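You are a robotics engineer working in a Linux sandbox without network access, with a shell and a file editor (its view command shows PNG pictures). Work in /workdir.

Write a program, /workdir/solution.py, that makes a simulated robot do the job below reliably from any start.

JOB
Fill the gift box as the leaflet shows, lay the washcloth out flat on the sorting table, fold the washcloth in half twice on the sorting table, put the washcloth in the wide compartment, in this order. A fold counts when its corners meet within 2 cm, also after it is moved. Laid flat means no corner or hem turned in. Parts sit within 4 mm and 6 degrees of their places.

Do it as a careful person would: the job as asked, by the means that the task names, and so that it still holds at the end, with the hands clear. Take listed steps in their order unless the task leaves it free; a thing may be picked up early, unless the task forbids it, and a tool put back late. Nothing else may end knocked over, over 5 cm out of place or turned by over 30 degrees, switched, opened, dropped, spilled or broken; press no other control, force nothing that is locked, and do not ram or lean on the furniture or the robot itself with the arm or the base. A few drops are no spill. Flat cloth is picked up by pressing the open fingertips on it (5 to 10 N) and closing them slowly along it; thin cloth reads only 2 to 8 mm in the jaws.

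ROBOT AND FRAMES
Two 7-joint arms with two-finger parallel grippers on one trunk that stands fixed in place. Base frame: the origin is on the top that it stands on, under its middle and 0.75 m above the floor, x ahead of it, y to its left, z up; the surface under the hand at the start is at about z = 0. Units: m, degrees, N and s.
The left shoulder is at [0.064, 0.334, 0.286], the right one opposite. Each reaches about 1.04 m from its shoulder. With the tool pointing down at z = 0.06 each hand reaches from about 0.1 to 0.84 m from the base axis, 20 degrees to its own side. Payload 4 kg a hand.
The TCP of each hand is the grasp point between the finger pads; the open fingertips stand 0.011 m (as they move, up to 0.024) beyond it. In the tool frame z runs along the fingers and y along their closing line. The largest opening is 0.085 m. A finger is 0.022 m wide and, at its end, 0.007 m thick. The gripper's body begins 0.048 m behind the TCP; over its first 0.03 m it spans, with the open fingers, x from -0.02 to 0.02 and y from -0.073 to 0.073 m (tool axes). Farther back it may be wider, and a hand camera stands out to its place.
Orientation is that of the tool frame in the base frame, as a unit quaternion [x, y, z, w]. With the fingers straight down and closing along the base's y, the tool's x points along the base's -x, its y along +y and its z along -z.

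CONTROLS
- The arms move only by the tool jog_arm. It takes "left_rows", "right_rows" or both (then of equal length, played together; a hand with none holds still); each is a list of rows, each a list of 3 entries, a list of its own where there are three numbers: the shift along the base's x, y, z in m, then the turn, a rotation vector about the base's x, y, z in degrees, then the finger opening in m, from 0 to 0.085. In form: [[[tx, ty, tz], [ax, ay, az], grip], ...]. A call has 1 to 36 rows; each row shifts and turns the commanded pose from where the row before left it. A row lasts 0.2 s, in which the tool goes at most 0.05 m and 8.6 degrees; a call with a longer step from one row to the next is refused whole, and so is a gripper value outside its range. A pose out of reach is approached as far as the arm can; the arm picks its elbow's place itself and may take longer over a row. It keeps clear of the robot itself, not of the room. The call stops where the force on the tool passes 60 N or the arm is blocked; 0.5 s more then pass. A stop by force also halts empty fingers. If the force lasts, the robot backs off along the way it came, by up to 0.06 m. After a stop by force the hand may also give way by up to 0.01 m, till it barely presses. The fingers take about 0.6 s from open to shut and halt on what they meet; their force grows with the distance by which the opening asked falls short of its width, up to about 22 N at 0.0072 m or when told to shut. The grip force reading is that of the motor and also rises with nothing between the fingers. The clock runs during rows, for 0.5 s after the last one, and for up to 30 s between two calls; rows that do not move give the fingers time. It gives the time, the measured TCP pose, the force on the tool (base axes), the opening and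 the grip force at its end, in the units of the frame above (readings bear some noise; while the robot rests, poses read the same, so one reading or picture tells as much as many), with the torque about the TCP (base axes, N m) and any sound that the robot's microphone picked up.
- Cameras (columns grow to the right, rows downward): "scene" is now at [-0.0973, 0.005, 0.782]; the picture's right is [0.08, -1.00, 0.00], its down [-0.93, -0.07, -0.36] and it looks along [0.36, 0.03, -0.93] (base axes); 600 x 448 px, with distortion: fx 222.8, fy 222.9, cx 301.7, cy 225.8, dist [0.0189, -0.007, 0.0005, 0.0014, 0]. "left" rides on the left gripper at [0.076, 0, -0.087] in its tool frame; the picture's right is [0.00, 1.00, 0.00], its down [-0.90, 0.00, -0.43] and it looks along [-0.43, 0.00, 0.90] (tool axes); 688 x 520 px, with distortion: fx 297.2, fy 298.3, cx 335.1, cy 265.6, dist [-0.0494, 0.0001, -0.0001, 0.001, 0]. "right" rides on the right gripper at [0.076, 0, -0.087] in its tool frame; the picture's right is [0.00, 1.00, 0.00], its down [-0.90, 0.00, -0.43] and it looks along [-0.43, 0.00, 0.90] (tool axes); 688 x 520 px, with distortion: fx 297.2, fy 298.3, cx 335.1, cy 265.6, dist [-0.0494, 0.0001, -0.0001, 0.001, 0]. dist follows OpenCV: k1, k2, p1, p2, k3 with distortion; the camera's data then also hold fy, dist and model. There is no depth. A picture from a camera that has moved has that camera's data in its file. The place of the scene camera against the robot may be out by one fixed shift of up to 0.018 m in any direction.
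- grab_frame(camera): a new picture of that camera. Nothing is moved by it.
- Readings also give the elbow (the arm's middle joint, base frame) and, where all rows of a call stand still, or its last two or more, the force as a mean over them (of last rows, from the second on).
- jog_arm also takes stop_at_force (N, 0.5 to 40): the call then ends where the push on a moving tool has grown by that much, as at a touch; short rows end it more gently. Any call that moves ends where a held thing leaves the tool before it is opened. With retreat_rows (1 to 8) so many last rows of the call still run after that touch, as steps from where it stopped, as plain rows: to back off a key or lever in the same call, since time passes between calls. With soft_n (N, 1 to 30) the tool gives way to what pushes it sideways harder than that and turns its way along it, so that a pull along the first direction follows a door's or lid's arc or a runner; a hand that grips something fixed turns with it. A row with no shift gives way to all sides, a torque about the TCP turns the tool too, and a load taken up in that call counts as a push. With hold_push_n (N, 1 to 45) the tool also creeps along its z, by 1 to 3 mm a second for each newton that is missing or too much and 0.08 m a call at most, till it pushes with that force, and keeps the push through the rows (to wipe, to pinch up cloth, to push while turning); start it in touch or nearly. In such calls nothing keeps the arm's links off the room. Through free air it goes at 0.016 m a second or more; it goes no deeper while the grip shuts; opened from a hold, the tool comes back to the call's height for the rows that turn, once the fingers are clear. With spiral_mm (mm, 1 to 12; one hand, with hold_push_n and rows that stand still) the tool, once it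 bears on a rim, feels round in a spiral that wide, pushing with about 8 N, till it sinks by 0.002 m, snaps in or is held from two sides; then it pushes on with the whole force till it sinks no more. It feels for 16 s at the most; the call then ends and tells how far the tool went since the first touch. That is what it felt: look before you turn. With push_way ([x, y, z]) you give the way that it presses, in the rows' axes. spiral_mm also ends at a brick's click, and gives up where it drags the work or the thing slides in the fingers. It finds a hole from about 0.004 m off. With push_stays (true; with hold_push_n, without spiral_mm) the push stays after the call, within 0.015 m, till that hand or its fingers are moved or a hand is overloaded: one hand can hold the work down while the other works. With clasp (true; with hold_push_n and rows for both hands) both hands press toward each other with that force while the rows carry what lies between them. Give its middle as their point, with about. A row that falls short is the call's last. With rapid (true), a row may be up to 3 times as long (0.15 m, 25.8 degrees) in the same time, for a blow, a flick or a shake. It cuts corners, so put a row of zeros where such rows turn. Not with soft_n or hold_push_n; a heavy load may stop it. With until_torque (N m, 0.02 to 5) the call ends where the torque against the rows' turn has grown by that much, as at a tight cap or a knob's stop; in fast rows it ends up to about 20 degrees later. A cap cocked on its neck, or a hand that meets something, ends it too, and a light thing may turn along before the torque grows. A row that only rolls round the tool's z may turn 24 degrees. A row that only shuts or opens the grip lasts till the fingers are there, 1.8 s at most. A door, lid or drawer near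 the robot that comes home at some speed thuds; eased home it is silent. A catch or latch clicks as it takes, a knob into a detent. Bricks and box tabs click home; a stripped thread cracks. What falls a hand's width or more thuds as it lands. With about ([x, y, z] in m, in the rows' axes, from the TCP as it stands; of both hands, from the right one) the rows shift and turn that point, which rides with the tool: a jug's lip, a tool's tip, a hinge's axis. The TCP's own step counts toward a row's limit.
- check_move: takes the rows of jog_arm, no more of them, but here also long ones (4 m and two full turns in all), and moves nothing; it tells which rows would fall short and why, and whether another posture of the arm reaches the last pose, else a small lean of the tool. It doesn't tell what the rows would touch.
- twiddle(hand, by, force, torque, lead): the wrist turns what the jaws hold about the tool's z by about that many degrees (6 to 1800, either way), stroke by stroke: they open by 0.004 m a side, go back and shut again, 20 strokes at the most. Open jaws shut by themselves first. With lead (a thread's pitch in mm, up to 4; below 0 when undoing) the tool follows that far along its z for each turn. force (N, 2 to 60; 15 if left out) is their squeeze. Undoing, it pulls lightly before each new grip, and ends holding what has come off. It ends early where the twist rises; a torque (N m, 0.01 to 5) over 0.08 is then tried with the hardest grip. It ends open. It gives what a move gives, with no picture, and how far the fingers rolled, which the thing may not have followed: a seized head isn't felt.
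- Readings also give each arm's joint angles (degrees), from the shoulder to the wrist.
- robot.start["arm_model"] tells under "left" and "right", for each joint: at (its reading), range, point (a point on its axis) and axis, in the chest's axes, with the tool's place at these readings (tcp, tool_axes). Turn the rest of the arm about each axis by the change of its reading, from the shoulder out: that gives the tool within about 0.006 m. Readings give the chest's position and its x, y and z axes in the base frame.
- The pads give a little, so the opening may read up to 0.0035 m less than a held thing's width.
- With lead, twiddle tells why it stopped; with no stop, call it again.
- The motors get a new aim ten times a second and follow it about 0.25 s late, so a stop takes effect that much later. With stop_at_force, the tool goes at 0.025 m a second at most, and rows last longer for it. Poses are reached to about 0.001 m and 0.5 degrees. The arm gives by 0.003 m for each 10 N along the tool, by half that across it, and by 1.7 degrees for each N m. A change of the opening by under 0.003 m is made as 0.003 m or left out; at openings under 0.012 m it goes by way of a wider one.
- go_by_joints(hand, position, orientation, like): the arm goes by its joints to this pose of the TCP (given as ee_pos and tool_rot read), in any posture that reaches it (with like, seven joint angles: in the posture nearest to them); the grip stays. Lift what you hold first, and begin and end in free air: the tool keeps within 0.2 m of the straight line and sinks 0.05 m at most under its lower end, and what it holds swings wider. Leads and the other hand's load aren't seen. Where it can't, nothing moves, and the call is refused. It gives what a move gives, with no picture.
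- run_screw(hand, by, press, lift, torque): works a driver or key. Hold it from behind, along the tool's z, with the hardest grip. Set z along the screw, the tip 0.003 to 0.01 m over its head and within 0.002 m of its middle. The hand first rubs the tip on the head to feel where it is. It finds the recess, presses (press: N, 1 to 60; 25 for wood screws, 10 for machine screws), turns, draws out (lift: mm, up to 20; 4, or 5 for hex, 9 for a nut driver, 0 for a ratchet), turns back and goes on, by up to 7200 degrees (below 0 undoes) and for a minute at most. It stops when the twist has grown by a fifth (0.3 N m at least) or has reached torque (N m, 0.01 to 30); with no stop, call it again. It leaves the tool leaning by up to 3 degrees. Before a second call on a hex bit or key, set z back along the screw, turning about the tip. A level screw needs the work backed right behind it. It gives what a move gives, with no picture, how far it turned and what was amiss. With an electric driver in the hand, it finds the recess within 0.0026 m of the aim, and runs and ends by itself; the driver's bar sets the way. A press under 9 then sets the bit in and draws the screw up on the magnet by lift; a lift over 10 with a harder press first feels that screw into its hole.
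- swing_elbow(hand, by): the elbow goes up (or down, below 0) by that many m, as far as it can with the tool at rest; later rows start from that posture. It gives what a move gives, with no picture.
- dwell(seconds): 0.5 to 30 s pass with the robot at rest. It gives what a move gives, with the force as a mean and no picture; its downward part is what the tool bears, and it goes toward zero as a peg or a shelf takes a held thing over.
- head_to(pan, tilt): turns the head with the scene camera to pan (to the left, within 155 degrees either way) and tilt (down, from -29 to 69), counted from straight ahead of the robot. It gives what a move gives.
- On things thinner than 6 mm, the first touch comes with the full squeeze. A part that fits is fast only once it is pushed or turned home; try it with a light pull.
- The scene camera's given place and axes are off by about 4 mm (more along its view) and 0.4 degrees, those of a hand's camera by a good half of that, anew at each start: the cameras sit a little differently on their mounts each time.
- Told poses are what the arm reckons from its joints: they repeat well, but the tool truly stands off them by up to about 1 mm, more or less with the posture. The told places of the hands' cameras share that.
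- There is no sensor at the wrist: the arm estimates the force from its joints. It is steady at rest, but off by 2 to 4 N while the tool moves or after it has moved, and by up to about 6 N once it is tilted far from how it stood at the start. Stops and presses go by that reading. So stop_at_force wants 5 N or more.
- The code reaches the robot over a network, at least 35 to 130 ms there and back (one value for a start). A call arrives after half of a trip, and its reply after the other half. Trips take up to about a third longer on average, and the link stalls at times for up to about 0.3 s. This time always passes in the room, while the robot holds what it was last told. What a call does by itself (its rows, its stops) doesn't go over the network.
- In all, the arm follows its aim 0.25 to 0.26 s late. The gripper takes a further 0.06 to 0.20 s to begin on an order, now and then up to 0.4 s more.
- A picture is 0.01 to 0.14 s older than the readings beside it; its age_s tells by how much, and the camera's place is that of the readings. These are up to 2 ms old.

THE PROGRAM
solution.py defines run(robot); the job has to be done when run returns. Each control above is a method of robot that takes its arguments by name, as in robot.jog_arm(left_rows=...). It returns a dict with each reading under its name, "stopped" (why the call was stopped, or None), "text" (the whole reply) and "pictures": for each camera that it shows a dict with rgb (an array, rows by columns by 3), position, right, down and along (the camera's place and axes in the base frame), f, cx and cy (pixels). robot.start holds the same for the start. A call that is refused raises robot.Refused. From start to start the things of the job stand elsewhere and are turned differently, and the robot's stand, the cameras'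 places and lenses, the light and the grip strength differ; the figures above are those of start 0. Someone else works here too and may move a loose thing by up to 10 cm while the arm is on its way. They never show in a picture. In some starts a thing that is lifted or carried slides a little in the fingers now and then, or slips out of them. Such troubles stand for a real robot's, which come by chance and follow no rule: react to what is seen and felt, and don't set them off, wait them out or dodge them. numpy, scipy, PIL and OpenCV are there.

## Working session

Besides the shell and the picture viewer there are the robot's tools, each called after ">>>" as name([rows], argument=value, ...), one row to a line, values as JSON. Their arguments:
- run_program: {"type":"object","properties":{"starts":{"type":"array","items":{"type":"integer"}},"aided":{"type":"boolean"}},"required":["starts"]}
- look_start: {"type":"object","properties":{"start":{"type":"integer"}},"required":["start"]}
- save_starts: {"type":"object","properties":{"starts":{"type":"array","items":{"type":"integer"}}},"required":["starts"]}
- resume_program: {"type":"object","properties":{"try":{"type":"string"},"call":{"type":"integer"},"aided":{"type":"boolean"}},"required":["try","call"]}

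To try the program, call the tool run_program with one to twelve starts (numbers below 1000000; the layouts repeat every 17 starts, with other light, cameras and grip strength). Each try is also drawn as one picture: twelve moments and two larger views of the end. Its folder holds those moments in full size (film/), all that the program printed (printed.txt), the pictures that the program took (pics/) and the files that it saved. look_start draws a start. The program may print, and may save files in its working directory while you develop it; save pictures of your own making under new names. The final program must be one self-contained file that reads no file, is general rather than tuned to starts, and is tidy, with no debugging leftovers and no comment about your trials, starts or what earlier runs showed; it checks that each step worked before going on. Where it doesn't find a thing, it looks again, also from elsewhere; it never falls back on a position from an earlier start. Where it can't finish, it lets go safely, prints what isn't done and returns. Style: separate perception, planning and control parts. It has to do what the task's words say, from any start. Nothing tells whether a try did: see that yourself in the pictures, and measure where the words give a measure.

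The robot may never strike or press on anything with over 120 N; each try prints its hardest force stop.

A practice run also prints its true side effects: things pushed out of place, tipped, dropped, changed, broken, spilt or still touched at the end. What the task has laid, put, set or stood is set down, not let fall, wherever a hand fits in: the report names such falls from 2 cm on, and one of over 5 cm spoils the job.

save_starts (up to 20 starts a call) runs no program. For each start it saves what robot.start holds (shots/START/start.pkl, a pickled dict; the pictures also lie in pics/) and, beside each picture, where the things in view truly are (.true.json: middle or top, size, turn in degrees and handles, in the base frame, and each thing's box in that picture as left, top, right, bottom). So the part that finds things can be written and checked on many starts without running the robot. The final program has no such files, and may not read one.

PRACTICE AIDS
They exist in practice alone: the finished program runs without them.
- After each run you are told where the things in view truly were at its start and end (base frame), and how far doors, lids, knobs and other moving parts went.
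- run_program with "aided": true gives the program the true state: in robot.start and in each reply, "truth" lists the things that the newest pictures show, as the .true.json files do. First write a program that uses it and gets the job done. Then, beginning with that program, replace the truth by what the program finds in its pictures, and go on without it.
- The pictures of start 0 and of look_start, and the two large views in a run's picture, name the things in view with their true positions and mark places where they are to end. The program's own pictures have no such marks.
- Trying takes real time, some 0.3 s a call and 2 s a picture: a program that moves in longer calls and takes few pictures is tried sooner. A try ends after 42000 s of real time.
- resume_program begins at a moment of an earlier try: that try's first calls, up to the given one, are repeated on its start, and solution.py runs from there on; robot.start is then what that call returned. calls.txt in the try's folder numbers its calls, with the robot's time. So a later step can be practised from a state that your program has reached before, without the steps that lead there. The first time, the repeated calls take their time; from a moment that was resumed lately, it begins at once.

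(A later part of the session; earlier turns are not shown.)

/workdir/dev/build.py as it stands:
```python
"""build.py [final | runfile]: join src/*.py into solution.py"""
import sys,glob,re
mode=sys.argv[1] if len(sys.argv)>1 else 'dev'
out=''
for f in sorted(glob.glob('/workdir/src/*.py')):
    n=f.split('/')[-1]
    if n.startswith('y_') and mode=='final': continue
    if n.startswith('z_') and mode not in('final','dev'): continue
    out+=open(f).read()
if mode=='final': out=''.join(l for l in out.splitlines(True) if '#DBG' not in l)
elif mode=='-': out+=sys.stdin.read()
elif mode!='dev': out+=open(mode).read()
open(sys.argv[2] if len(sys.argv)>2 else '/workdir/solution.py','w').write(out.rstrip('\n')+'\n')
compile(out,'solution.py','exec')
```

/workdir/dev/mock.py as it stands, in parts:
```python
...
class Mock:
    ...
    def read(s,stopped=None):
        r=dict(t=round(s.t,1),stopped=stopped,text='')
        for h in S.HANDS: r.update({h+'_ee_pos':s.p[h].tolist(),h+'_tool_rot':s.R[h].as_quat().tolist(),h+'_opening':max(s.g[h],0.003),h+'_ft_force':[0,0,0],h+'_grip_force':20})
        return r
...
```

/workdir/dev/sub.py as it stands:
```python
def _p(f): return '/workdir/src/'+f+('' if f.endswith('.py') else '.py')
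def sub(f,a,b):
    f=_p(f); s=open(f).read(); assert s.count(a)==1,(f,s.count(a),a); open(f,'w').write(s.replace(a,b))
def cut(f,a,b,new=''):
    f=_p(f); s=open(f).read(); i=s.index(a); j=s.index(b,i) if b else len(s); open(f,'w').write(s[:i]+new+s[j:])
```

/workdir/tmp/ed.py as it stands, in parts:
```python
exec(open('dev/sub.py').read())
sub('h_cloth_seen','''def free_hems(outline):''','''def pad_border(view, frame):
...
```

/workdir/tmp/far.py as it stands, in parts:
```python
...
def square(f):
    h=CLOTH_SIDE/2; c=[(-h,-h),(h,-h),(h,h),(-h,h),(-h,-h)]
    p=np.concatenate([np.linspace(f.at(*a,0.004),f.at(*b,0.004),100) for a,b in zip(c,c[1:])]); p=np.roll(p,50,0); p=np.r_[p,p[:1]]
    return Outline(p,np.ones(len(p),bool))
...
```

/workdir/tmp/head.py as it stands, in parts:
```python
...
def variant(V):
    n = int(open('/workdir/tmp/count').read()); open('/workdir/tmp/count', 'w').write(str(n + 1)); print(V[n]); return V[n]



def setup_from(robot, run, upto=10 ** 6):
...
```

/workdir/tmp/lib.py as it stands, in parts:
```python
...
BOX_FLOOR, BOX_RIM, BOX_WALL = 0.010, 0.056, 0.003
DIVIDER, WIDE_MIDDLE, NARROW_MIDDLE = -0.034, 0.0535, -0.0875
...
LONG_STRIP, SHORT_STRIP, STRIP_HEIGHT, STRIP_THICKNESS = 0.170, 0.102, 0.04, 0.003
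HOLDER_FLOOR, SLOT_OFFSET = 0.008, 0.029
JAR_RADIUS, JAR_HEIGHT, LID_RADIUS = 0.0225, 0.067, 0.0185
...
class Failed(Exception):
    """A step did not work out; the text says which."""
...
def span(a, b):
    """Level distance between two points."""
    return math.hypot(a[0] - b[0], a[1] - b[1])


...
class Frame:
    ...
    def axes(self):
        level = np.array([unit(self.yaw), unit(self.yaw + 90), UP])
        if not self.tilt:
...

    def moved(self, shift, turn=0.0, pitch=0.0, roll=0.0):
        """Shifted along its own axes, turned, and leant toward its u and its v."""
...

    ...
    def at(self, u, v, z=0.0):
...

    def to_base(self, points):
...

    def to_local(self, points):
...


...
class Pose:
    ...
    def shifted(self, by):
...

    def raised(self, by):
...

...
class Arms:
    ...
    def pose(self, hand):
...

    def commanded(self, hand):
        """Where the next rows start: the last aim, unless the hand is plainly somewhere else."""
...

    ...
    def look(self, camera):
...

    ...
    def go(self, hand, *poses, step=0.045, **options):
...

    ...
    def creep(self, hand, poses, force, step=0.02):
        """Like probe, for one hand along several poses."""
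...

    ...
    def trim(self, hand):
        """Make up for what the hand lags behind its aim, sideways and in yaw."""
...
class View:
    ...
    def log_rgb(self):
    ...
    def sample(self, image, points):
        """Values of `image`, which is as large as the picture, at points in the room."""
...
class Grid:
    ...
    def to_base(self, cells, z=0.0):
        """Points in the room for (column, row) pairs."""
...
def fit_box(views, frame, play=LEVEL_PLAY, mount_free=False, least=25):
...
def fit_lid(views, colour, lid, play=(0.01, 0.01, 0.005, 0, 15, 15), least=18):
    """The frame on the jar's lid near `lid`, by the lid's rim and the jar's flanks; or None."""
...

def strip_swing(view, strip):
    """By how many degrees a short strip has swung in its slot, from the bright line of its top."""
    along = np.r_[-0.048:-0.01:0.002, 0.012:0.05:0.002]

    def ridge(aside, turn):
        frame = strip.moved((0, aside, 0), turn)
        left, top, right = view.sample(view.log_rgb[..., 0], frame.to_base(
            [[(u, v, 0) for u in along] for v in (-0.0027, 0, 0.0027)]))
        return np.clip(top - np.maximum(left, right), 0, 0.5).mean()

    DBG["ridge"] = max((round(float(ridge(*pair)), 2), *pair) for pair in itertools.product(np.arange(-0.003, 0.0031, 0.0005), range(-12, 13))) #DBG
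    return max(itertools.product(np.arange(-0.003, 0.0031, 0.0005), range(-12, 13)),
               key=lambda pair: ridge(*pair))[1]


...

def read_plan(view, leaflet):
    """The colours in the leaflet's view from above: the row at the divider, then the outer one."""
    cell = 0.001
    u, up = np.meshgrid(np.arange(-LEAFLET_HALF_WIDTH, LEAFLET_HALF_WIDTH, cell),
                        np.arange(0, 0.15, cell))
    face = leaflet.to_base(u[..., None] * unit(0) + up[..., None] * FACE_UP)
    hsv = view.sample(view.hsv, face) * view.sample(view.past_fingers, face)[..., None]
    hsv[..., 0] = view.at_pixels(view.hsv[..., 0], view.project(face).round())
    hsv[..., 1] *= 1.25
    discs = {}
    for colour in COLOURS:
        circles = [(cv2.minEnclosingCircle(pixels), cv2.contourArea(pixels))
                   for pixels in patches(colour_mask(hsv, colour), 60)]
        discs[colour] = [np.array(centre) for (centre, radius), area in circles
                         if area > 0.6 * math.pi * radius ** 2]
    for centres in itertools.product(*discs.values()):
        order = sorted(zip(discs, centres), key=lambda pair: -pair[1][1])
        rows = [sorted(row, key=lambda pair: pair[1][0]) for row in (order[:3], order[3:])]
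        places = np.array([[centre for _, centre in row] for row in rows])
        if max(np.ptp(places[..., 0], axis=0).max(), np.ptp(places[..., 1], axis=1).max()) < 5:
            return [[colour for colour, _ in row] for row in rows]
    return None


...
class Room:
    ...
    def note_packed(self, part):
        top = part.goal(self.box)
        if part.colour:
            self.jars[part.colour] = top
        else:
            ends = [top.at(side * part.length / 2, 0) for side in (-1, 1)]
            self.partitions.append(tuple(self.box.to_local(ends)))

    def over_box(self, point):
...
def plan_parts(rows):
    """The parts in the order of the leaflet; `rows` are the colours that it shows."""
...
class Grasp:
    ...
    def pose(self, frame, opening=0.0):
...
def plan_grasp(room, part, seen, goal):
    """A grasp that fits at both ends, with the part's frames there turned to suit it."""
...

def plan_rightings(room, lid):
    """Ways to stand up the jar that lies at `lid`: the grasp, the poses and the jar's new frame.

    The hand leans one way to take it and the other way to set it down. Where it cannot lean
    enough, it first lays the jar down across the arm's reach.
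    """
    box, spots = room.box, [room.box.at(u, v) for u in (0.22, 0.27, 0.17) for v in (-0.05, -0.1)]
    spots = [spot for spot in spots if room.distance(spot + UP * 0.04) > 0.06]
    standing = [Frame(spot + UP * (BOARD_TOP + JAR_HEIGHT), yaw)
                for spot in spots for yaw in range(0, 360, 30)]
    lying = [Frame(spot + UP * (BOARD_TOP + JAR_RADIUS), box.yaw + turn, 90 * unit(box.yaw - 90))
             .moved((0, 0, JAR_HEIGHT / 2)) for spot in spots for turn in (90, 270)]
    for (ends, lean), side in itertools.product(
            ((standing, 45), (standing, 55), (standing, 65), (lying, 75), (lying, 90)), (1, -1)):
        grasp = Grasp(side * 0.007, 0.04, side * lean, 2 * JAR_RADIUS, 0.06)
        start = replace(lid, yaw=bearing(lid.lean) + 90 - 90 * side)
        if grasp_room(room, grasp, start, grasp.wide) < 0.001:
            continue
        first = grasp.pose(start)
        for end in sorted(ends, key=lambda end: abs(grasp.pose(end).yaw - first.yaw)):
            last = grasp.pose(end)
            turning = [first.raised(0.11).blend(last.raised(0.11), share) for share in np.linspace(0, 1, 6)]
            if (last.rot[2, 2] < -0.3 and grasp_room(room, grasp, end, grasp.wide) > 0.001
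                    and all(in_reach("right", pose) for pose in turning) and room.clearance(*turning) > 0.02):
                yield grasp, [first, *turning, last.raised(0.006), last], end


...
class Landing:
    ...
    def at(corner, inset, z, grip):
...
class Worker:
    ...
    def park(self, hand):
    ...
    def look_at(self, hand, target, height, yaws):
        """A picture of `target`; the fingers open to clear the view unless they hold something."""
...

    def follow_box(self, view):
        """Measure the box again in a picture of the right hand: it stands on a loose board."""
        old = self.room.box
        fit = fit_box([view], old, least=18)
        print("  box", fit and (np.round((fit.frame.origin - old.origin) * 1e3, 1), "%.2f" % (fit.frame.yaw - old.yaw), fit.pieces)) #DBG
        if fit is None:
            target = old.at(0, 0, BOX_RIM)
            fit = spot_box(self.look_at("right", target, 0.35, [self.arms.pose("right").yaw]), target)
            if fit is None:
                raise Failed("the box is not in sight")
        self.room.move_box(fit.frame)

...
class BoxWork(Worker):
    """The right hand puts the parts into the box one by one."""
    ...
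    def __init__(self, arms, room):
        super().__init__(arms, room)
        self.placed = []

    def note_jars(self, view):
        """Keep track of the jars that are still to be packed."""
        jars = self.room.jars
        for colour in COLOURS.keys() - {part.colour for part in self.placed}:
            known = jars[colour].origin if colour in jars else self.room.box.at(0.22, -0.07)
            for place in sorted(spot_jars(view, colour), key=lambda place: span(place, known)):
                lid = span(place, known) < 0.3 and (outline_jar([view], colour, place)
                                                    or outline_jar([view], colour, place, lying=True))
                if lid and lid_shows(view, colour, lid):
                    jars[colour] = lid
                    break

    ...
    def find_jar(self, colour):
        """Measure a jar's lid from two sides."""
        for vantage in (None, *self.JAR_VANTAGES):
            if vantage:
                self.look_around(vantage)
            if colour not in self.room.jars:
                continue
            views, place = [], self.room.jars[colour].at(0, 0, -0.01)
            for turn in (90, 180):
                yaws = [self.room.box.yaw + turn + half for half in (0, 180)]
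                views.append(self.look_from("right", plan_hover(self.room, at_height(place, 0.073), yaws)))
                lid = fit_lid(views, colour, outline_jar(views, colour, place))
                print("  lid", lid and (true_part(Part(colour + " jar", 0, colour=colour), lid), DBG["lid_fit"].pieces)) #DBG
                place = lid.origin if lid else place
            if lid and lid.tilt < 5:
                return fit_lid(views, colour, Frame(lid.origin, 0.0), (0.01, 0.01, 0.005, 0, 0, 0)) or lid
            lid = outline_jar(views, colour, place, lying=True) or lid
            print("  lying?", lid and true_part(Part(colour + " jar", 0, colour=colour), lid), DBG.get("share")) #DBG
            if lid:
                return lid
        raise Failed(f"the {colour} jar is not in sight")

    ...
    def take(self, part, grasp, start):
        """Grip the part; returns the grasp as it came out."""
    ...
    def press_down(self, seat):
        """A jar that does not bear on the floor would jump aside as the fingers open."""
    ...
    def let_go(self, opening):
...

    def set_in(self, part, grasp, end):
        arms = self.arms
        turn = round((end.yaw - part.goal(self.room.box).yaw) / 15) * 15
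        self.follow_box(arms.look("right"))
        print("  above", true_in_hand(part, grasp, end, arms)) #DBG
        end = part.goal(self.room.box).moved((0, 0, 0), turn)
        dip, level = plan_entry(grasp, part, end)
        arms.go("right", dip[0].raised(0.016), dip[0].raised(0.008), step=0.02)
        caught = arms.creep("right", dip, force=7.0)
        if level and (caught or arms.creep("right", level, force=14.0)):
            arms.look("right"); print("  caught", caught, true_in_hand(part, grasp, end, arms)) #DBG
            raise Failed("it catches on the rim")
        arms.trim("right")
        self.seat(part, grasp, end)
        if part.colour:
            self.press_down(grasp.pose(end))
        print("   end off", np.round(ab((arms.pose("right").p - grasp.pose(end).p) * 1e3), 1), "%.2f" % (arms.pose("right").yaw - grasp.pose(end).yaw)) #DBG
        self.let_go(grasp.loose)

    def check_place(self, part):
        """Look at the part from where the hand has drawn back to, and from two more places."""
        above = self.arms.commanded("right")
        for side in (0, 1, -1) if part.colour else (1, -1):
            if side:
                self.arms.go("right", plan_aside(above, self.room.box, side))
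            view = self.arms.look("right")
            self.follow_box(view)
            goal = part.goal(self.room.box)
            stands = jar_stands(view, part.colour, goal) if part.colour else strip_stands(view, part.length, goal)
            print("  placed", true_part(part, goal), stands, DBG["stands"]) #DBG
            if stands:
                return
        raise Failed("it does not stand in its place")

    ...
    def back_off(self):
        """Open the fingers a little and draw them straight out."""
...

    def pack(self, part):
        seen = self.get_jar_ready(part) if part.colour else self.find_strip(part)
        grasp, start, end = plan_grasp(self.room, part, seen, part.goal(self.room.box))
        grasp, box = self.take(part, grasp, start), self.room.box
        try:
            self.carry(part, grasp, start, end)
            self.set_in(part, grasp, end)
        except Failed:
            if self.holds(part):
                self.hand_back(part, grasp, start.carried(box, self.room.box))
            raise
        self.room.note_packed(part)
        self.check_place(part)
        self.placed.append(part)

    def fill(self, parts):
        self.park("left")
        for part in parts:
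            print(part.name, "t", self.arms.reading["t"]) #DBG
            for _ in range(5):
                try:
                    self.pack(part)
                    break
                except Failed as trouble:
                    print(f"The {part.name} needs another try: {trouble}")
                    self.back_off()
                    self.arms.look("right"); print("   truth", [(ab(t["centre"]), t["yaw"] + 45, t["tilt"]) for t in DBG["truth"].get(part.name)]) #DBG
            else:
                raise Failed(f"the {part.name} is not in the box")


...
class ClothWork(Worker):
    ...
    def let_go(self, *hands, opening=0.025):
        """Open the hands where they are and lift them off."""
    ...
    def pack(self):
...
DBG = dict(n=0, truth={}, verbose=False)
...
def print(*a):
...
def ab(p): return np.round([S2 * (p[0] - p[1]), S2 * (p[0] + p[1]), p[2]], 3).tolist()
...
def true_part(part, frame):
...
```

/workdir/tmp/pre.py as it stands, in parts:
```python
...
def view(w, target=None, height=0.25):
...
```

```bash
cd /workdir; cat > tmp/e.py <<'E'
exec(open('dev/sub.py').read())
f='o_box_job'
sub(f,"        self.placed = []\n","        self.packed = set()\n")
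sub(f,"COLOURS.keys() - {part.colour for part in self.placed}","COLOURS.keys() - self.packed")
sub(f,"        self.placed.append(part)\n","        self.packed.add(part.colour)\n")
sub(f,"def set_in(self, part, grasp, end):","def set_in(self, part, grasp, end, shove):")
sub(f,"self.set_in(part, grasp, end)","self.set_in(part, grasp, end, shove)")
sub(f,"def pack(self, part):","def pack(self, part, shove):")
sub(f,'''        if part.colour:
            self.press_down(grasp.pose(end))
''','''        if shove:
            middle = arms.commanded("right").raised(0.001)
            arms.creep("right", [middle, middle.shifted(shove * self.room.box.axes[0])], 8.0, 0.001)
            arms.go("right", middle, step=0.002)
            arms.trim("right")
        if part.colour:
            self.press_down(grasp.pose(end))
''')
cut(f,'    def fill(self, parts):',None,'''    def insist(self, part, shove=0.0):
        print(part.name, "t", self.arms.reading["t"], shove) #DBG
        self.packed.discard(part.colour)
        for _ in range(6):
            try:
                return self.pack(part, shove)
            except Failed as trouble:
                print(f"The {part.name} needs another try: {trouble}")
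                self.back_off()
                self.arms.look("right"); print("   truth", [(ab(t["centre"]), t["yaw"] + 45, t["tilt"]) for t in DBG["truth"].get(part.name)]) #DBG
        raise Failed(f"the {part.name} is not in the box")

    def misfit(self, parts):
        """A jar to set in anew, as it is off its place or has to push a strip square; or None."""
        box = self.room.box
        views = [self.look_at("right", box.at(0, NARROW_MIDDLE, BOX_RIM), 0.19, [box.yaw + turn, box.yaw + 270])
                 for turn in (180, 90)]
        self.follow_box(*views)
        for part in parts:
            goal = part.goal(self.room.box)
            if part.length == SHORT_STRIP:
                swing = strip_swing(views, goal)
                print("  swing", swing, DBG["ridge"], true_part(part, goal)) #DBG
                if abs(swing) > 3:
                    return plan_shove(parts, part, swing)
            elif part.colour:
                stands = jar_stands(views, part.colour, goal, 0.003)
                print("  check", part.colour, stands, DBG["stands"], true_part(part, goal)) #DBG
                if not stands:
                    return part, 0.0
        return None

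    def fill(self, parts):
        self.park("left")
        for part in parts:
            self.insist(part)
        for _ in range(6):
            misfit = self.misfit(parts)
            if misfit is None:
                return
            self.insist(*misfit)
        raise Failed("the parts do not stay in their places")

''')
sub(f,"jar_stands(view, part.colour, goal) if","jar_stands([view], part.colour, goal, 0.0035) if")
cut('f_parts','def strip_swing(view, strip):','def read_plan','''def strip_swing(views, strip):
    """By how many degrees a short strip has swung in its slot, from the bright line of its top."""
    lines = np.array([[(u, v, 0) for u in np.r_[-0.048:-0.01:0.002, 0.012:0.05:0.002]]
                      for v in (-0.0027, 0, 0.0027)])

    def ridge(place):
        points = strip.moved((0, place[0], 0), place[1]).to_base(lines)
        left, top, right = np.hstack([view.sample(view.log_rgb[..., 0], points) for view in views])
        return np.tanh(3 * np.maximum(top - np.maximum(left, right), 0)).mean()

    DBG["ridge"] = max((round(float(ridge(pair)), 2), round(float(pair[0]), 4), pair[1]) for pair in itertools.product(np.linspace(-0.003, 0.003, 13), range(-12, 13))) #DBG
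    return max(itertools.product(np.linspace(-0.003, 0.003, 13), range(-12, 13)), key=ridge)[1]


def jar_stands(views, colour, lid, within):
    """Whether the jar's lid shows `within` that distance of `lid`."""
    found = fit_lid(views, colour, lid, (0.01, 0.01, 0, 0, 0, 0), least=10)
    DBG["stands"] = found and np.round(lid.to_local(found.origin) * 1e3, 1) #DBG
    return found is not None and span(found.origin, lid.origin) < within


''')
sub('n_worker','''    def follow_box(self, view):
        """Measure the box again in a picture of the right hand: it stands on a loose board."""''','''    def follow_box(self, *views):
        """Measure the box again in pictures of the right hand: it stands on a loose board."""''')
sub('n_worker',"fit = fit_box([view], old, least=18)","fit = fit_box(views, old, least=18)")
sub('k_box_plan','def plan_rightings(room, lid):','''def plan_shove(parts, strip, swing):
    """The middle jar that a swung strip has come near to, and how far along u it pushes it square."""
    side = math.copysign(1, strip.place[0])
    jar = max((part for part in parts if part.colour and not part.place[0]),
              key=lambda part: part.place[1] * side * swing)
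    return jar, side * (SLOT_OFFSET - STRIP_THICKNESS / 2 - JAR_RADIUS)


def plan_rightings(room, lid):''')
E
python3 tmp/e.py
cat > tmp/r33.py <<'E'

def run(robot):
    run, upto = variant(eval(open('/workdir/tmp/jobs').read()))
    arms, room, _ = setup_from(robot, run, upto)
    w = BoxWork(arms, room)
    parts = plan_parts([["pink", "yellow", "green"], ["purple", "orange", "blue"]])
    for p in parts: room.note_packed(p); w.packed.add(p.colour)
    try:
        for _ in range(6):
            m = w.misfit(parts)
            if m is None: break
            w.insist(*m)
    except Exception:
        import traceback; print('CRASH', traceback.format_exc()[-600:])
E
echo 0 > tmp/count; cat tmp/head.py tmp/r33.py | python3 dev/build.py -
```

```text
(no output)
```

>>> resume_program(try="125_start170", call=188, aided=true)

```text
start 170: the program ran to its end; ended at 469 s after 118 calls; force stops 0; side effects: none; picture: runs/129_start170/film.png
truly, at the start (base frame, m): long strip middle [0.566, -0.481, 0.028], turned -45.0 degrees; short strip middle [0.495, -0.552, 0.028], turned -45.0 degrees; short strip middle [0.53, -0.516, 0.028], turned -45.0 degrees; pink jar middle [0.453, -0.598, 0.04], turned -7.0 degrees; yellow jar middle [0.417, -0.744, 0.037], turned 25.0 degrees; green jar middle [0.4, -0.544, 0.04], turned -32.0 degrees; purple jar middle [0.346, -0.598, 0.04], turned -107.0 degrees; orange jar middle [0.539, -0.68, 0.037], turned 95.0 degrees; blue jar middle [0.4, -0.651, 0.04], turned -82.0 degrees; washcloth middle [0.089, -0.157, 0.021], its own corners [[0.121, -0.195, 0.003], [0.082, -0.085, 0.005], [0.023, -0.172, 0.03], [0.092, -0.267, 0.003]], 28% lying open; sorting table top [0.362, -0.189, 0.0], turned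 -45.0 degrees; wide compartment top [0.365, -0.381, 0.01], turned -45.0 degrees; gift leaflet middle [0.389, -0.051, 0.133], turned -35.0 degrees; gift box middle [0.327, -0.419, 0.031], turned -45.0 degrees; gift board middle [0.407, -0.499, 0.01], turned -45.0 degrees
truly, at the end (base frame, m): long strip middle [0.265, -0.481, 0.03], turned -45.0 degrees; short strip middle [0.244, -0.46, 0.03], turned -132.0 degrees; short strip middle [0.286, -0.501, 0.03], turned -134.0 degrees; pink jar middle [0.243, -0.421, 0.043], turned 22.0 degrees; yellow jar middle [0.285, -0.462, 0.043], turned 75.0 degrees; green jar middle [0.325, -0.504, 0.043], turned -33.0 degrees; purple jar middle [0.206, -0.459, 0.043], turned -108.0 degrees; orange jar middle [0.248, -0.501, 0.043], turned 147.0 degrees; blue jar middle [0.288, -0.544, 0.043], turned -81.0 degrees; washcloth middle [0.089, -0.157, 0.021], its own corners [[0.121, -0.195, 0.003], [0.082, -0.085, 0.005], [0.023, -0.172, 0.03], [0.092, -0.267, 0.003]], 28% lying open; sorting table top [0.362, -0.189, 0.0], turned -45.0 degrees; wide compartment top [0.365, -0.382, 0.01], turned -45.0 degrees; gift box middle [0.327, -0.42, 0.031], turned -45.0 degrees; gift board middle [0.407, -0.499, 0.01], turned -45.0 degrees; gift leaflet middle [0.389, -0.051, 0.133], turned -35.0 degrees
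```

```bash
cd /workdir; cat runs/129_start170/log.txt | tr -s ' '
```

```text
[0] ('125_start170', 52)
[0] strip [0.237, -0.053, 0.0] [0.032 0.036 0.032]
[2] box (array([-0.7, -0.1, 0. ]), '0.26', 172)
[2] swing 8 (0.59, 0.001, 8) [-1.4, 1.2, -0.0] y7.7 t1/0.0@45
[2] orange jar t 315.3 -0.005000000000000001
[3] lid ('[1.8, 2.5, -3.2] y0.0 t0/5.3@20', 28)
[4] lid ('[1.6, 2.1, -2.2] y0.0 t0/5.0@21', 56)
[4] grasp orange jar Grasp(along=0.0, depth=0.016, lean=0, width=0.037, wide=0.0544) yaws 90 45 room 0.0043 0.0066
[5] gripped 0.0376 [-0.2 1.4 1.6]
[6] box (array([ 0.4, -0.4, 0. ]), '-0.09', 34)
[6] above [-0.5, 1.2, -1.2] y0.0 t0/0.3@151 op 0.0376
[6] trim [ 0.4 -0.2 -0.1] 0.50 -> [-0.3 0.2 -0.6] -0.12
[6] seat 0.0013 0 0 [-0.6 0.4 3.1] False
[6] trim [ 0.3 -0.1 1. ] 0.00 -> [ 0.2 -0.1 1. ] 0.00
[6] pressed 0.0014 [-0.7 0.2 6.2]
[6] end off [0.5 0. 1.4] 0.01
[7] box (array([-0.3, 0.2, 0. ]), '0.04', 40)
[7] placed [0.5, 1.0, -0.5] y0.0 t0/0.0@45 True [1.2 1. 0. ]
[9] box (array([ 0.2, -0.1, 0. ]), '0.01', 167)
[9] swing 5 (0.82, 0.001, 5) [-1.7, 1.2, -0.0] y4.8 t0/0.0@45
[9] orange jar t 350.3 -0.005000000000000001
[10] lid ('[3.4, 5.4, -7.2] y0.0 t0/8.3@33', 26)
[11] lid ('[2.8, 2.4, -2.7] y0.0 t0/6.8@26', 47)
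[11] lying? [2.8, 2.4, -2.7] y0.0 t0/6.8@26 0.7708333333333334
[11] grasp orange jar Grasp(along=0.0, depth=0.016, lean=0, width=0.037, wide=0.0544) yaws 0 45 room 0.0051 0.0066
[12] gripped 0.038 [-0.4 -0.7 1.1]
[13] box (array([-0.1, -0.3, 0. ]), '-0.03', 34)
[13] above [0.5, 3.7, -1.6] y0.0 t6/0.3@22 op 0.0380
[13] trim [-0.2 0.4 -0.6] -0.24 -> [ 0.3 -0.9 -0.1] -0.24
[13] seat 0.0396 0 0 [-0.5 -0.2 0.7] True
[13] seat 0.0398 0.004 0 [-0.6 -0.1 2. ] True
[13] seat 0.0040 -0.004 0 [-1.6 0.3 2.3] True
[13] trim [ 1. -0.1 -0.3] 0.00 -> [-1. 0.3 0. ] 0.00
[13] pressed 0.0041 [-0.1 1.7 7.3]
[13] end off [-0.4 -3.9 4.1] -0.01
[14] box (array([0.6, 0.6, 0. ]), '-0.03', 32)
[14] placed [0.3, 3.1, -0.5] y0.0 t0/0.0@45 True [-0.5 1.6 0. ]
[16] box (array([-0.3, -0. , 0. ]), '0.05', 165)
[16] swing 3 (0.85, 0.001, 3) [-1.6, 0.8, -0.0] y2.8 t0/0.0@45
[16] swing 0 (0.94, 0.0005, 1) [-0.9, 1.3, -0.0] y0.8 t0/0.0@45
[16] check pink True [-0.4 -0.2 0. ] [-1.3, 1.1, -0.5] y0.0 t0/0.0@45
[16] check yellow False [-2.9 2.5 0. ] [-2.2, 3.7, -0.5] y0.0 t0/0.0@45
[16] yellow jar t 393.0 0.0
[17] lid ('[1.9, 7.9, -4.2] y0.0 t0/14.7@73', 19)
[18] lid ('[1.7, 0.3, 0.2] y0.0 t0/2.7@-28', 53)
[18] grasp yellow jar Grasp(along=0.0, depth=0.016, lean=0, width=0.037, wide=0.0544) yaws 180 225 room 0.0054 0.0066
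[19] gripped 0.0376 [0.6 1.4 1.6]
[20] box (array([ 0.3, -0.1, 0. ]), '-0.03', 57)
[20] above [-0.4, 0.0, -0.3] y0.0 t0/0.3@-21 op 0.0376
[20] trim [ 0.6 -0.1 0.6] 0.15 -> [ 0.4 -0.3 0.3] 0.15
[20] seat -0.0000 0 0 [0. 0.9 0. ] False
[20] pressed -0.0001 [-1. 1.8 7.3]
[20] end off [ 0.3 0.7 -0.1] -0.15
[21] box (array([-0.1, -0.2, 0. ]), '0.02', 69)
[21] placed [-0.5, 1.6, -0.5] y0.0 t0/0.0@45 True [-0.3 0.7 0. ]
[23] box (array([-0.1, 0.4, 0. ]), '0.05', 167)
[23] swing 3 (0.88, 0.001, 3) [-1.7, 0.7, -0.0] y2.8 t0/0.0@45
[23] swing 0 (0.94, 0.0005, 0) [-0.3, 0.4, -0.0] y0.8 t0/0.0@45
[23] check pink True [-0.5 -0.2 0. ] [-1.4, 0.9, -0.5] y0.0 t0/0.0@45
[23] check yellow True [-0.6 0.6 0. ] [-0.2, 1.4, -0.5] y0.0 t0/0.0@45
[23] check green True [-0.1 -0.5 0. ] [0.3, -0.3, -0.5] y0.0 t0/0.0@45
[23] check purple True [-0.2 0.4 0. ] [-0.9, 1.3, -0.5] y0.0 t0/0.0@45
[23] check orange False [0. 3.4 0. ] [0.3, 3.2, -0.5] y0.0 t0/0.0@45
[23] orange jar t 424.5 0.0
[24] lid None
[25] lid None
[25] lying? [4.6, -12.1, -15.3] y0.0 t0/68.4@-76 0.8333333333333334
[25] The orange jar needs another try: it has fallen over where the hand does not get at it
[26] truth [([0.529, -0.177, 0.043], 145.0, 0)]
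[28] lid ('[1.4, 1.2, -4.5] y0.0 t0/4.4@-54', 28)
[29] lid ('[1.4, -0.8, -0.9] y0.0 t0/5.1@-47', 51)
[29] lying? [1.4, -0.8, -0.9] y0.0 t0/5.1@-47 0.7708333333333334
[29] grasp orange jar Grasp(along=0.0, depth=0.016, lean=0, width=0.037, wide=0.0544) yaws 0 45 room 0.0051 0.0066
[30] gripped 0.038 [0. 0.9 3.5]
[31] box (array([-0.1, -0.2, 0. ]), '-0.07', 37)
[31] above [0.9, 0.4, 0.0] y0.0 t3/0.5@52 op 0.0380
[31] trim [-0.1 -0.3 0.3] -0.11 -> [-0.4 -0.3 0.1] -0.11
[31] seat 0.0006 0 0 [-0.7 -0.4 1.3] True
[31] pressed 0.0002 [-0.7 -0.1 4.8]
[31] end off [0.6 0.5 0.2] 0.26
[32] box (array([0.1, 0. , 0. ]), '0.01', 40)
[32] placed [1.0, 1.2, -0.5] y0.0 t0/0.0@45 True [2.2 0.2 0. ]
[34] box (array([0.3, 0.3, 0. ]), '0.08', 162)
[34] swing 3 (0.91, 0.001, 3) [-1.8, 0.4, -0.0] y2.7 t0/0.0@45
[34] swing 0 (0.91, 0.0005, 0) [-1.1, 0.8, -0.0] y0.7 t0/0.0@45
[34] check pink True [-0.6 -0.3 0. ] [-1.5, 0.7, -0.5] y0.0 t0/0.0@45
[34] check yellow True [-0.7 0.6 0. ] [-0.3, 1.1, -0.5] y0.0 t0/0.0@45
[34] check green True [-0.1 -0.6 0. ] [0.2, -0.6, -0.5] y0.0 t0/0.0@45
[34] check purple True [-0.3 0.3 0. ] [-1.0, 1.1, -0.5] y0.0 t0/0.0@45
[34] check orange True [ 0.6 -0.1 0. ] [0.9, 0.8, -0.5] y0.0 t0/0.0@45
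[34] check blue True [ 2.1 -2.1 0. ] [2.1, -1.6, -0.5] y0.0 t0/0.0@45
```

```bash
cd /workdir; cat > tmp/e.py <<'E'
exec(open('dev/sub.py').read())
f='o_box_job'
sub(f,"def set_in(self, part, grasp, end, shove):","def set_in(self, part, grasp, end):")
sub(f,"self.set_in(part, grasp, end, shove)","self.set_in(part, grasp, end)")
sub(f,"def pack(self, part, shove):","def pack(self, part):")
cut(f,"        if shove:\n","        if part.colour:\n            self.press_down")
sub(f,"if lid and lid.tilt < 5:","if lid and lid.tilt < (15 if self.room.over_box(lid.origin) else 5):")
cut(f,'    def insist(self, part, shove=0.0):',None,'''    def insist(self, part):
        print(part.name, "t", self.arms.reading["t"]) #DBG
        self.packed.discard(part.colour)
        for _ in range(6):
            try:
                return self.pack(part)
            except Failed as trouble:
                print(f"The {part.name} needs another try: {trouble}")
                self.back_off()
                self.arms.look("right"); print("   truth", [(ab(t["centre"]), t["yaw"] + 45, t["tilt"]) for t in DBG["truth"].get(part.name)]) #DBG
        raise Failed(f"the {part.name} is not in the box")

    def adjust(self, part, lid, shove):
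        """Take a jar where it stands, `shove` it that far along u and set it in the middle of its cell."""
        arms, box = self.arms, self.room.box
        print("adjust", part.name, shove) #DBG
        del self.room.jars[part.colour]
        try:
            grasp, _, end = plan_grasp(self.room, part, lid, part.goal(box))
            grasp = self.take(part, replace(grasp, wide=grasp.loose + 0.002), replace(lid, yaw=end.yaw))
            middle = grasp.pose(end).raised(0.002)
            arms.go("right", arms.commanded("right").raised(0.002), middle, step=0.002)
            arms.creep("right", [middle.shifted(shove * box.axes[0])], 8.0, 0.001)
            arms.go("right", middle, step=0.002)
            arms.trim("right")
            self.press_down(grasp.pose(end))
            self.let_go(grasp.loose)
        except Failed as trouble:
            print(f"The {part.name} was not set right: {trouble}")
            self.back_off()
        self.room.note_packed(part)

    def correct(self, parts):
        """Look the filled compartment over and mend one fault; False if there is none."""
        box = self.room.box
        views = [self.look_at("right", box.at(0, NARROW_MIDDLE, BOX_RIM), 0.19, [box.yaw + turn, box.yaw + 270])
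                 for turn in (180, 90)]
        self.follow_box(*views)
        goals = [(part, part.goal(self.room.box)) for part in parts]
        lids = {part.colour: standing_lid(views, part.colour, goal) for part, goal in goals if part.colour}
        for part, goal in reversed(goals):
            swing = strip_swing(views, goal) if part.length == SHORT_STRIP else 0
            print("  check", part.name, DBG["ridge"] if part.length == SHORT_STRIP else lids.get(part.colour) and np.round(goal.to_local(lids[part.colour].origin) * 1e3, 1), true_part(part, goal)) #DBG
            if part.colour and lids[part.colour] is None:
                self.insist(part)
            elif part.colour and span(lids[part.colour].origin, goal.origin) > 0.0028:
                self.adjust(part, lids[part.colour], 0.0)
            elif abs(swing) > 3:
                jar, shove = plan_shove(parts, part, swing)
                self.adjust(jar, lids[jar.colour], shove)
            else:
                continue
            return True
        return False

    def fill(self, parts):
        self.park("left")
        for part in parts:
            self.insist(part)
        if all(self.correct(parts) for _ in range(8)):
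            raise Failed("the parts do not stay in their places")

''')
sub(f,"stands = jar_stands([view], part.colour, goal, 0.0035) if","stands = standing_lid([view], part.colour, goal) if")
sub(f,'true_part(part, goal), stands, DBG["stands"]) #DBG','true_part(part, goal), bool(stands), DBG["stands"]) #DBG')
cut('f_parts','def jar_stands(views','def read_plan','''def standing_lid(views, colour, lid):
    """The frame on the lid of a jar that stands in the cell under `lid`; or None."""
    found = fit_lid(views, colour, lid, (0.01, 0.01, 0, 0, 0, 0), least=10)
    DBG["stands"] = found and np.round(lid.to_local(found.origin) * 1e3, 1) #DBG
    return found if found and span(found.origin, lid.origin) < 0.008 else None


''')
sub('k_box_plan',"side * (SLOT_OFFSET - STRIP_THICKNESS / 2 - JAR_RADIUS)","side * (SLOT_OFFSET - STRIP_THICKNESS / 2 - JAR_RADIUS + SLOT_PLAY)")
sub('a_head',"HOLDER_FLOOR, SLOT_OFFSET = 0.008, 0.029","HOLDER_FLOOR, SLOT_OFFSET, SLOT_PLAY = 0.008, 0.029, 0.001")
E
python3 tmp/e.py
cat > tmp/r33.py <<'E'

def run(robot):
    run, upto = variant(eval(open('/workdir/tmp/jobs').read()))
    arms, room, _ = setup_from(robot, run, upto)
    w = BoxWork(arms, room)
    parts = plan_parts([["pink", "yellow", "green"], ["purple", "orange", "blue"]])
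    for p in parts: room.note_packed(p); w.packed.add(p.colour)
    try:
        print(all(w.correct(parts) for _ in range(8)))
    except Exception:
        import traceback; print('CRASH', traceback.format_exc()[-600:])
E
echo 0 > tmp/count; cat tmp/head.py tmp/r33.py | python3 dev/build.py -
```

```text
(no output)
```

>>> resume_program(try="125_start170", call=188, aided=true)

```text
start 170: the program ran to its end; ended at 404 s after 68 calls; force stops 0; side effects: none; picture: runs/130_start170/film.png
truly, at the start (base frame, m): long strip middle [0.566, -0.481, 0.028], turned -45.0 degrees; short strip middle [0.495, -0.552, 0.028], turned -45.0 degrees; short strip middle [0.53, -0.516, 0.028], turned -45.0 degrees; pink jar middle [0.453, -0.598, 0.04], turned -7.0 degrees; yellow jar middle [0.417, -0.744, 0.037], turned 25.0 degrees; green jar middle [0.4, -0.544, 0.04], turned -32.0 degrees; purple jar middle [0.346, -0.598, 0.04], turned -107.0 degrees; orange jar middle [0.539, -0.68, 0.037], turned 95.0 degrees; blue jar middle [0.4, -0.651, 0.04], turned -82.0 degrees; washcloth middle [0.089, -0.157, 0.021], its own corners [[0.121, -0.195, 0.003], [0.082, -0.085, 0.005], [0.023, -0.172, 0.03], [0.092, -0.267, 0.003]], 28% lying open; sorting table top [0.362, -0.189, 0.0], turned -45.0 degrees; wide compartment top [0.365, -0.381, 0.01], turned -45.0 degrees; gift leaflet middle [0.389, -0.051, 0.133], turned -35.0 degrees; gift box middle [0.327, -0.419, 0.031], turned -45.0 degrees; gift board middle [0.407, -0.499, 0.01], turned -45.0 degrees
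truly, at the end (base frame, m): long strip middle [0.265, -0.481, 0.03], turned -45.0 degrees; short strip middle [0.244, -0.46, 0.03], turned -136.0 degrees; short strip middle [0.285, -0.502, 0.03], turned -134.0 degrees; pink jar middle [0.243, -0.422, 0.043], turned 22.0 degrees; yellow jar middle [0.284, -0.463, 0.043], turned 28.0 degrees; green jar middle [0.325, -0.504, 0.043], turned -33.0 degrees; purple jar middle [0.206, -0.46, 0.043], turned -108.0 degrees; orange jar middle [0.245, -0.501, 0.043], turned 99.0 degrees; blue jar middle [0.287, -0.541, 0.043], turned -81.0 degrees; washcloth middle [0.089, -0.157, 0.021], its own corners [[0.121, -0.195, 0.003], [0.082, -0.085, 0.005], [0.023, -0.172, 0.03], [0.092, -0.267, 0.003]], 28% lying open; sorting table top [0.362, -0.189, 0.0], turned -45.0 degrees; wide compartment top [0.364, -0.382, 0.01], turned -45.0 degrees; gift box middle [0.327, -0.42, 0.031], turned -45.0 degrees; gift board middle [0.407, -0.499, 0.01], turned -45.0 degrees; gift leaflet middle [0.389, -0.051, 0.133], turned -35.0 degrees
```

>>> resume_program(try="125_start187", call=235, aided=true)

```text
start 187: the program ran to its end; ended at 486 s after 68 calls; force stops 0; side effects: none; picture: runs/131_start187/film.png
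truly, at the start (base frame, m): long strip middle [0.566, -0.481, 0.028], turned -45.0 degrees; short strip middle [0.495, -0.551, 0.028], turned -45.0 degrees; short strip middle [0.531, -0.516, 0.028], turned -45.0 degrees; pink jar middle [0.453, -0.597, 0.04], turned -7.0 degrees; yellow jar middle [0.417, -0.743, 0.037], turned 25.0 degrees; green jar middle [0.4, -0.544, 0.04], turned -32.0 degrees; purple jar middle [0.347, -0.598, 0.04], turned -107.0 degrees; orange jar middle [0.54, -0.68, 0.037], turned 95.0 degrees; blue jar middle [0.4, -0.651, 0.04], turned -82.0 degrees; washcloth middle [0.089, -0.157, 0.021], its own corners [[0.121, -0.195, 0.003], [0.082, -0.085, 0.005], [0.023, -0.172, 0.03], [0.092, -0.267, 0.003]], 28% lying open; sorting table top [0.362, -0.189, 0.0], turned -45.0 degrees; wide compartment top [0.365, -0.381, 0.01], turned -45.0 degrees; gift leaflet middle [0.389, -0.051, 0.133], turned -35.0 degrees; gift box middle [0.328, -0.419, 0.031], turned -45.0 degrees; gift board middle [0.407, -0.498, 0.01], turned -45.0 degrees
truly, at the end (base frame, m): long strip middle [0.267, -0.481, 0.03], turned -45.0 degrees; short strip middle [0.246, -0.46, 0.03], turned -135.0 degrees; short strip middle [0.288, -0.501, 0.03], turned -138.0 degrees; pink jar middle [0.244, -0.422, 0.043], turned -8.0 degrees; yellow jar middle [0.284, -0.46, 0.043], turned 26.0 degrees; green jar middle [0.326, -0.502, 0.043], turned -33.0 degrees; purple jar middle [0.206, -0.457, 0.043], turned -107.0 degrees; orange jar middle [0.247, -0.498, 0.043], turned 98.0 degrees; blue jar middle [0.289, -0.539, 0.043], turned -82.0 degrees; washcloth middle [0.089, -0.157, 0.021], its own corners [[0.121, -0.195, 0.003], [0.082, -0.085, 0.005], [0.023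, -0.172, 0.03], [0.092, -0.267, 0.003]], 28% lying open; sorting table top [0.362, -0.189, 0.0], turned -45.0 degrees; wide compartment top [0.366, -0.381, 0.01], turned -45.0 degrees; gift box middle [0.328, -0.418, 0.031], turned -45.0 degrees; gift board middle [0.407, -0.498, 0.01], turned -45.0 degrees; gift leaflet middle [0.389, -0.051, 0.133], turned -35.0 degrees
truly, parts that move: right drawer of the table slides from 0 (shut) to 310 (open) mm: 0 at the start, 0 to 0 on the way, 0 at the end
```

```bash
cd /workdir; cat runs/130_start170/log.txt runs/131_start187/log.txt | tr -s ' '
```

```text
[0] ('125_start170', 52)
[0] strip [0.237, -0.053, 0.0] [0.032 0.036 0.032]
[2] box (array([-0.6, -0.2, 0. ]), '0.23', 163)
[2] check blue jar [ 2. -2. 0.] [1.7, -1.5, -0.5] y0.0 t0/0.0@45
[2] adjust blue jar 0.0
[2] grasp blue jar Grasp(along=0.0, depth=0.016, lean=0, width=0.037, wide=0.0544) yaws 90 0 room 0.0073 0.0057
[3] gripped 0.0376 [ 1. -0.1 0.9]
[3] trim [0.1 0. 0.5] 0.12 -> [0.1 0. 0.5] 0.12
[3] pressed 0.0002 [-0.2 -0.8 5.9]
[5] box (array([0. , 0.1, 0. ]), '0.03', 173)
[5] check blue jar [ 0.2 -0.3 0. ] [-0.4, 0.6, -0.5] y0.0 t0/0.0@45
[5] check orange jar [-1.2 3.8 0. ] [-0.9, 3.7, -0.5] y0.0 t0/0.0@45
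[5] adjust orange jar 0.0
[5] grasp orange jar Grasp(along=0.0, depth=0.015232678788814622, lean=4, width=0.037, wide=0.0544) yaws 0 45 room 0.0044 0.0066
[6] gripped 0.0376 [-0.4 0.7 0.9]
[6] trim [-0.4 0.2 0.6] -0.17 -> [-0.4 0.2 0.6] -0.17
[6] pressed -0.0001 [-0.1 1.3 7.2]
[8] box (array([ 0.2, -0.2, 0. ]), '-0.08', 178)
[8] check blue jar [ 0.1 -0.3 0. ] [-0.5, 0.6, -0.5] y0.0 t0/0.0@45
[8] check orange jar [ 0.5 -1.5 0. ] [0.4, -0.6, -0.5] y0.0 t0/0.0@45
[8] check purple jar [0. 0.1 0. ] [-0.0, 1.0, -0.5] y0.0 t0/0.0@45
[8] check green jar [-0.1 -0.4 0. ] [0.4, 0.3, -0.5] y0.0 t0/0.0@45
[8] check yellow jar [-3.1 -1.4 0. ] [-2.9, -1.0, -0.5] y0.0 t0/0.0@45
[8] adjust yellow jar 0.0
[8] grasp yellow jar Grasp(along=0.0, depth=0.016, lean=0, width=0.037, wide=0.0544) yaws 90 45 room 0.0055 0.0066
[9] gripped 0.0376 [-0.3 0.9 1.5]
[9] trim [-0. 0. 0.1] 0.15 -> [-0. 0. 0.1] 0.15
[9] pressed 0.0001 [-1.1 1.2 6.9]
[11] box (array([-0.2, -0. , 0. ]), '-0.01', 171)
[11] check blue jar [ 0.3 -0.3 0. ] [-0.4, 0.8, -0.5] y0.0 t0/0.0@45
[11] check orange jar [-0.4 -0.8 0. ] [0.6, -0.5, -0.5] y0.0 t0/0.0@45
[11] check purple jar [-0.1 0.2 0. ] [0.1, 1.1, -0.5] y0.0 t0/0.0@45
[11] check green jar [-0. -0.3 0. ] [0.5, 0.4, -0.5] y0.0 t0/0.0@45
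[11] check yellow jar [-0.4 0.2 0. ] [0.0, 0.6, -0.5] y0.0 t0/0.0@45
[11] check pink jar [-0.4 -0.2 0. ] [-0.5, 0.8, -0.5] y0.0 t0/0.0@45
[11] check short strip (0.94, 0.0005, 1) [-0.8, 0.3, -0.0] y0.8 t1/0.0@45
[11] check short strip (0.61, 0.001, 8) [-1.5, 1.2, -0.0] y7.8 t0/0.0@45
[11] adjust orange jar -0.006000000000000001
[11] grasp orange jar Grasp(along=0.0, depth=0.016, lean=0, width=0.037, wide=0.0544) yaws 0 45 room 0.0054 0.0066
[12] gripped 0.0376 [-0.1 1.6 2.3]
[12] trim [-0.1 -0.5 0. ] -0.01 -> [ 0. -0.6 0. ] -0.12
[12] pressed 0.0003 [-1.9 1.1 7. ]
[14] box (array([0.2, 0.1, 0. ]), '0.08', 167)
[14] check blue jar [0.2 0. 0. ] [-0.6, 0.6, -0.5] y0.0 t0/0.0@45
[14] check orange jar [-1.2 -0.3 0. ] [-1.1, -0.6, -0.5] y0.0 t0/0.0@45
[14] check purple jar [-0.2 0.4 0. ] [-0.2, 1.1, -0.5] y0.0 t0/0.0@45
[14] check green jar [-0.1 -0.6 0. ] [0.3, 0.2, -0.5] y0.0 t0/0.0@45
[14] check yellow jar [-0.5 0.1 0. ] [-0.2, 0.4, -0.5] y0.0 t0/0.0@45
[14] check pink jar [-0.5 -0.1 0. ] [-0.6, 0.7, -0.5] y0.0 t0/0.0@45
[14] check short strip (0.93, 0.0005, 1) [-1.0, 0.1, -0.0] y0.7 t1/0.0@45
[14] check short strip (0.94, 0.001, -1) [-1.7, 1.1, -0.0] y-1.3 t0/0.0@45
[14] check long strip None [-1.0, 1.0, -0.0] y-0.3 t0/0.0@45
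[14] False
[0] ('125_start187', 68)
[0] strip [0.237, -0.053, 0.0] [0.032 0.036 0.032]
[2] box (array([-0.7, 1.2, 0. ]), '0.14', 169)
[2] check blue jar [-0.2 0.7 0. ] [1.5, 0.5, -0.5] y0.0 t0/0.0@45
[2] check orange jar [-3.4 -1.3 0. ] [-1.1, -1.4, -0.5] y0.0 t0/0.0@45
[2] adjust orange jar 0.0
[2] grasp orange jar Grasp(along=0.0, depth=0.016, lean=0, width=0.037, wide=0.0544) yaws 0 45 room 0.0043 0.0066
[3] gripped 0.0378 [-0.2 -0.1 1.1]
[3] trim [0.8 0.3 0.5] -0.14 -> [ 0.1 -0.5 0.9] -0.14
[3] pressed 0.0001 [-1.4 2.1 8.3]
[5] box (array([-0.2, 0.2, 0. ]), '0.05', 169)
[5] check blue jar [-0.2 0.6 0. ] [1.8, 0.5, -0.5] y0.0 t0/0.0@45
[5] check orange jar [-0.6 0.1 0. ] [0.6, -0.0, -0.5] y0.0 t0/0.0@45
[5] check purple jar [-1.7 0.7 0. ] [0.1, 0.2, -0.5] y0.0 t0/0.0@45
[5] check green jar [-0.2 -0. 0. ] [1.9, -0.6, -0.5] y0.0 t0/0.0@45
[5] check yellow jar [-1.8 0. 0. ] [0.0, -0.4, -0.5] y0.0 t0/0.0@45
[5] check pink jar [ 0.5 -1.3 0. ] [2.4, -1.6, -0.5] y0.0 t0/0.0@45
[5] check short strip (0.93, -0.0005, -8) [2.1, -0.6, -0.0] y-8.2 t0/0.0@45
[5] adjust orange jar 0.006000000000000001
[5] grasp orange jar Grasp(along=0.0, depth=0.016, lean=0, width=0.037, wide=0.0544) yaws 0 45 room 0.0048 0.0066
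[6] gripped 0.0378 [-0.9 0.5 2.2]
[6] trim [ 0. 0.3 -0.5] 0.06 -> [-0.1 0.4 -0.4] 0.06
[6] pressed -0.0000 [-0.8 1.8 7.2]
[8] box (array([ 0.2, -0. , 0. ]), '0.01', 165)
[8] check blue jar [-0.2 0.7 0. ] [1.6, 0.4, -0.5] y0.0 t0/0.0@45
[8] check orange jar [-1.4 -1.5 0. ] [0.4, -1.6, -0.5] y0.0 t0/0.0@45
[8] check purple jar [-1.8 1.1 0. ] [-0.1, 0.1, -0.5] y0.0 t0/0.0@45
[8] check green jar [ 0. -0.1 0. ] [1.8, -0.7, -0.5] y0.0 t0/0.0@45
[8] check yellow jar [-1.7 0. 0. ] [-0.1, -0.5, -0.5] y0.0 t0/0.0@45
[8] check pink jar [ 0.6 -1.3 0. ] [2.2, -1.7, -0.5] y0.0 t0/0.0@45
[8] check short strip (0.95, -0.001, -4) [2.6, -0.1, -0.0] y-4.2 t0/0.0@45
[8] adjust orange jar 0.006000000000000001
[8] grasp orange jar Grasp(along=0.0, depth=0.016, lean=0, width=0.037, wide=0.0544) yaws 180 225 room 0.0059 0.0066
[9] gripped 0.0378 [-1.1 0.4 -0.2]
[9] trim [ 0.3 -0.2 0.1] 0.18 -> [ 0.1 -0.2 0. ] -0.33
[9] pressed -0.0001 [-1.1 0.4 4.1]
[11] box (array([-0.2, 0.1, 0. ]), '0.00', 169)
[11] check blue jar [-0.1 0.5 0. ] [1.8, 0.4, -0.5] y0.0 t0/0.0@45
[11] check orange jar [-0.7 0.4 0. ] [1.3, 0.6, -0.5] y0.0 t0/0.0@45
[11] check purple jar [-1.8 0.8 0. ] [0.1, 0.1, -0.5] y0.0 t0/0.0@45
[11] check green jar [-0.1 -0.1 0. ] [2.0, -0.7, -0.5] y0.0 t0/0.0@45
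[11] check yellow jar [-1.8 0. 0. ] [0.1, -0.5, -0.5] y0.0 t0/0.0@45
[11] check pink jar [ 0.5 -1.3 0. ] [2.4, -1.7, -0.5] y0.0 t0/0.0@45
[11] check short strip (0.95, -0.001, -3) [2.8, -0.0, -0.0] y-4.2 t0/0.0@45
[11] adjust orange jar 0.006000000000000001
[11] grasp orange jar Grasp(along=0.0, depth=0.016, lean=0, width=0.037, wide=0.0544) yaws 0 45 room 0.0046 0.0066
[12] gripped 0.0378 [-1.9 0.4 1.1]
[12] trim [0. 0. 0.] 0.00 -> [0.1 0. 0.4] 0.00
[12] pressed -0.0000 [-1.1 0.6 6.4]
[14] box (array([ 0. , -0.1, 0. ]), '0.00', 170)
[14] check blue jar [-0.1 0.4 0. ] [1.7, 0.4, -0.5] y0.0 t0/0.0@45
[14] check orange jar [-2. -0.1 0. ] [0.5, -0.1, -0.5] y0.0 t0/0.0@45
[14] check purple jar [-1.8 1. 0. ] [0.0, 0.1, -0.5] y0.0 t0/0.0@45
[14] check green jar [ 0. -0.1 0. ] [1.9, -0.6, -0.5] y0.0 t0/0.0@45
[14] check yellow jar [-1.8 -0.1 0. ] [0.0, -0.4, -0.5] y0.0 t0/0.0@45
[14] check pink jar [ 0.4 -1.3 0. ] [2.4, -1.6, -0.5] y0.0 t0/0.0@45
[14] check short strip (0.97, -0.001, -3) [2.7, -0.0, -0.0] y-3.2 t1/0.0@45
[14] check short strip (0.67, -0.0005, 0) [2.0, -0.5, -0.0] y-0.2 t2/0.0@45
[14] check long strip None [2.7, -0.6, -0.0] y-0.2 t0/0.0@45
[14] False
```

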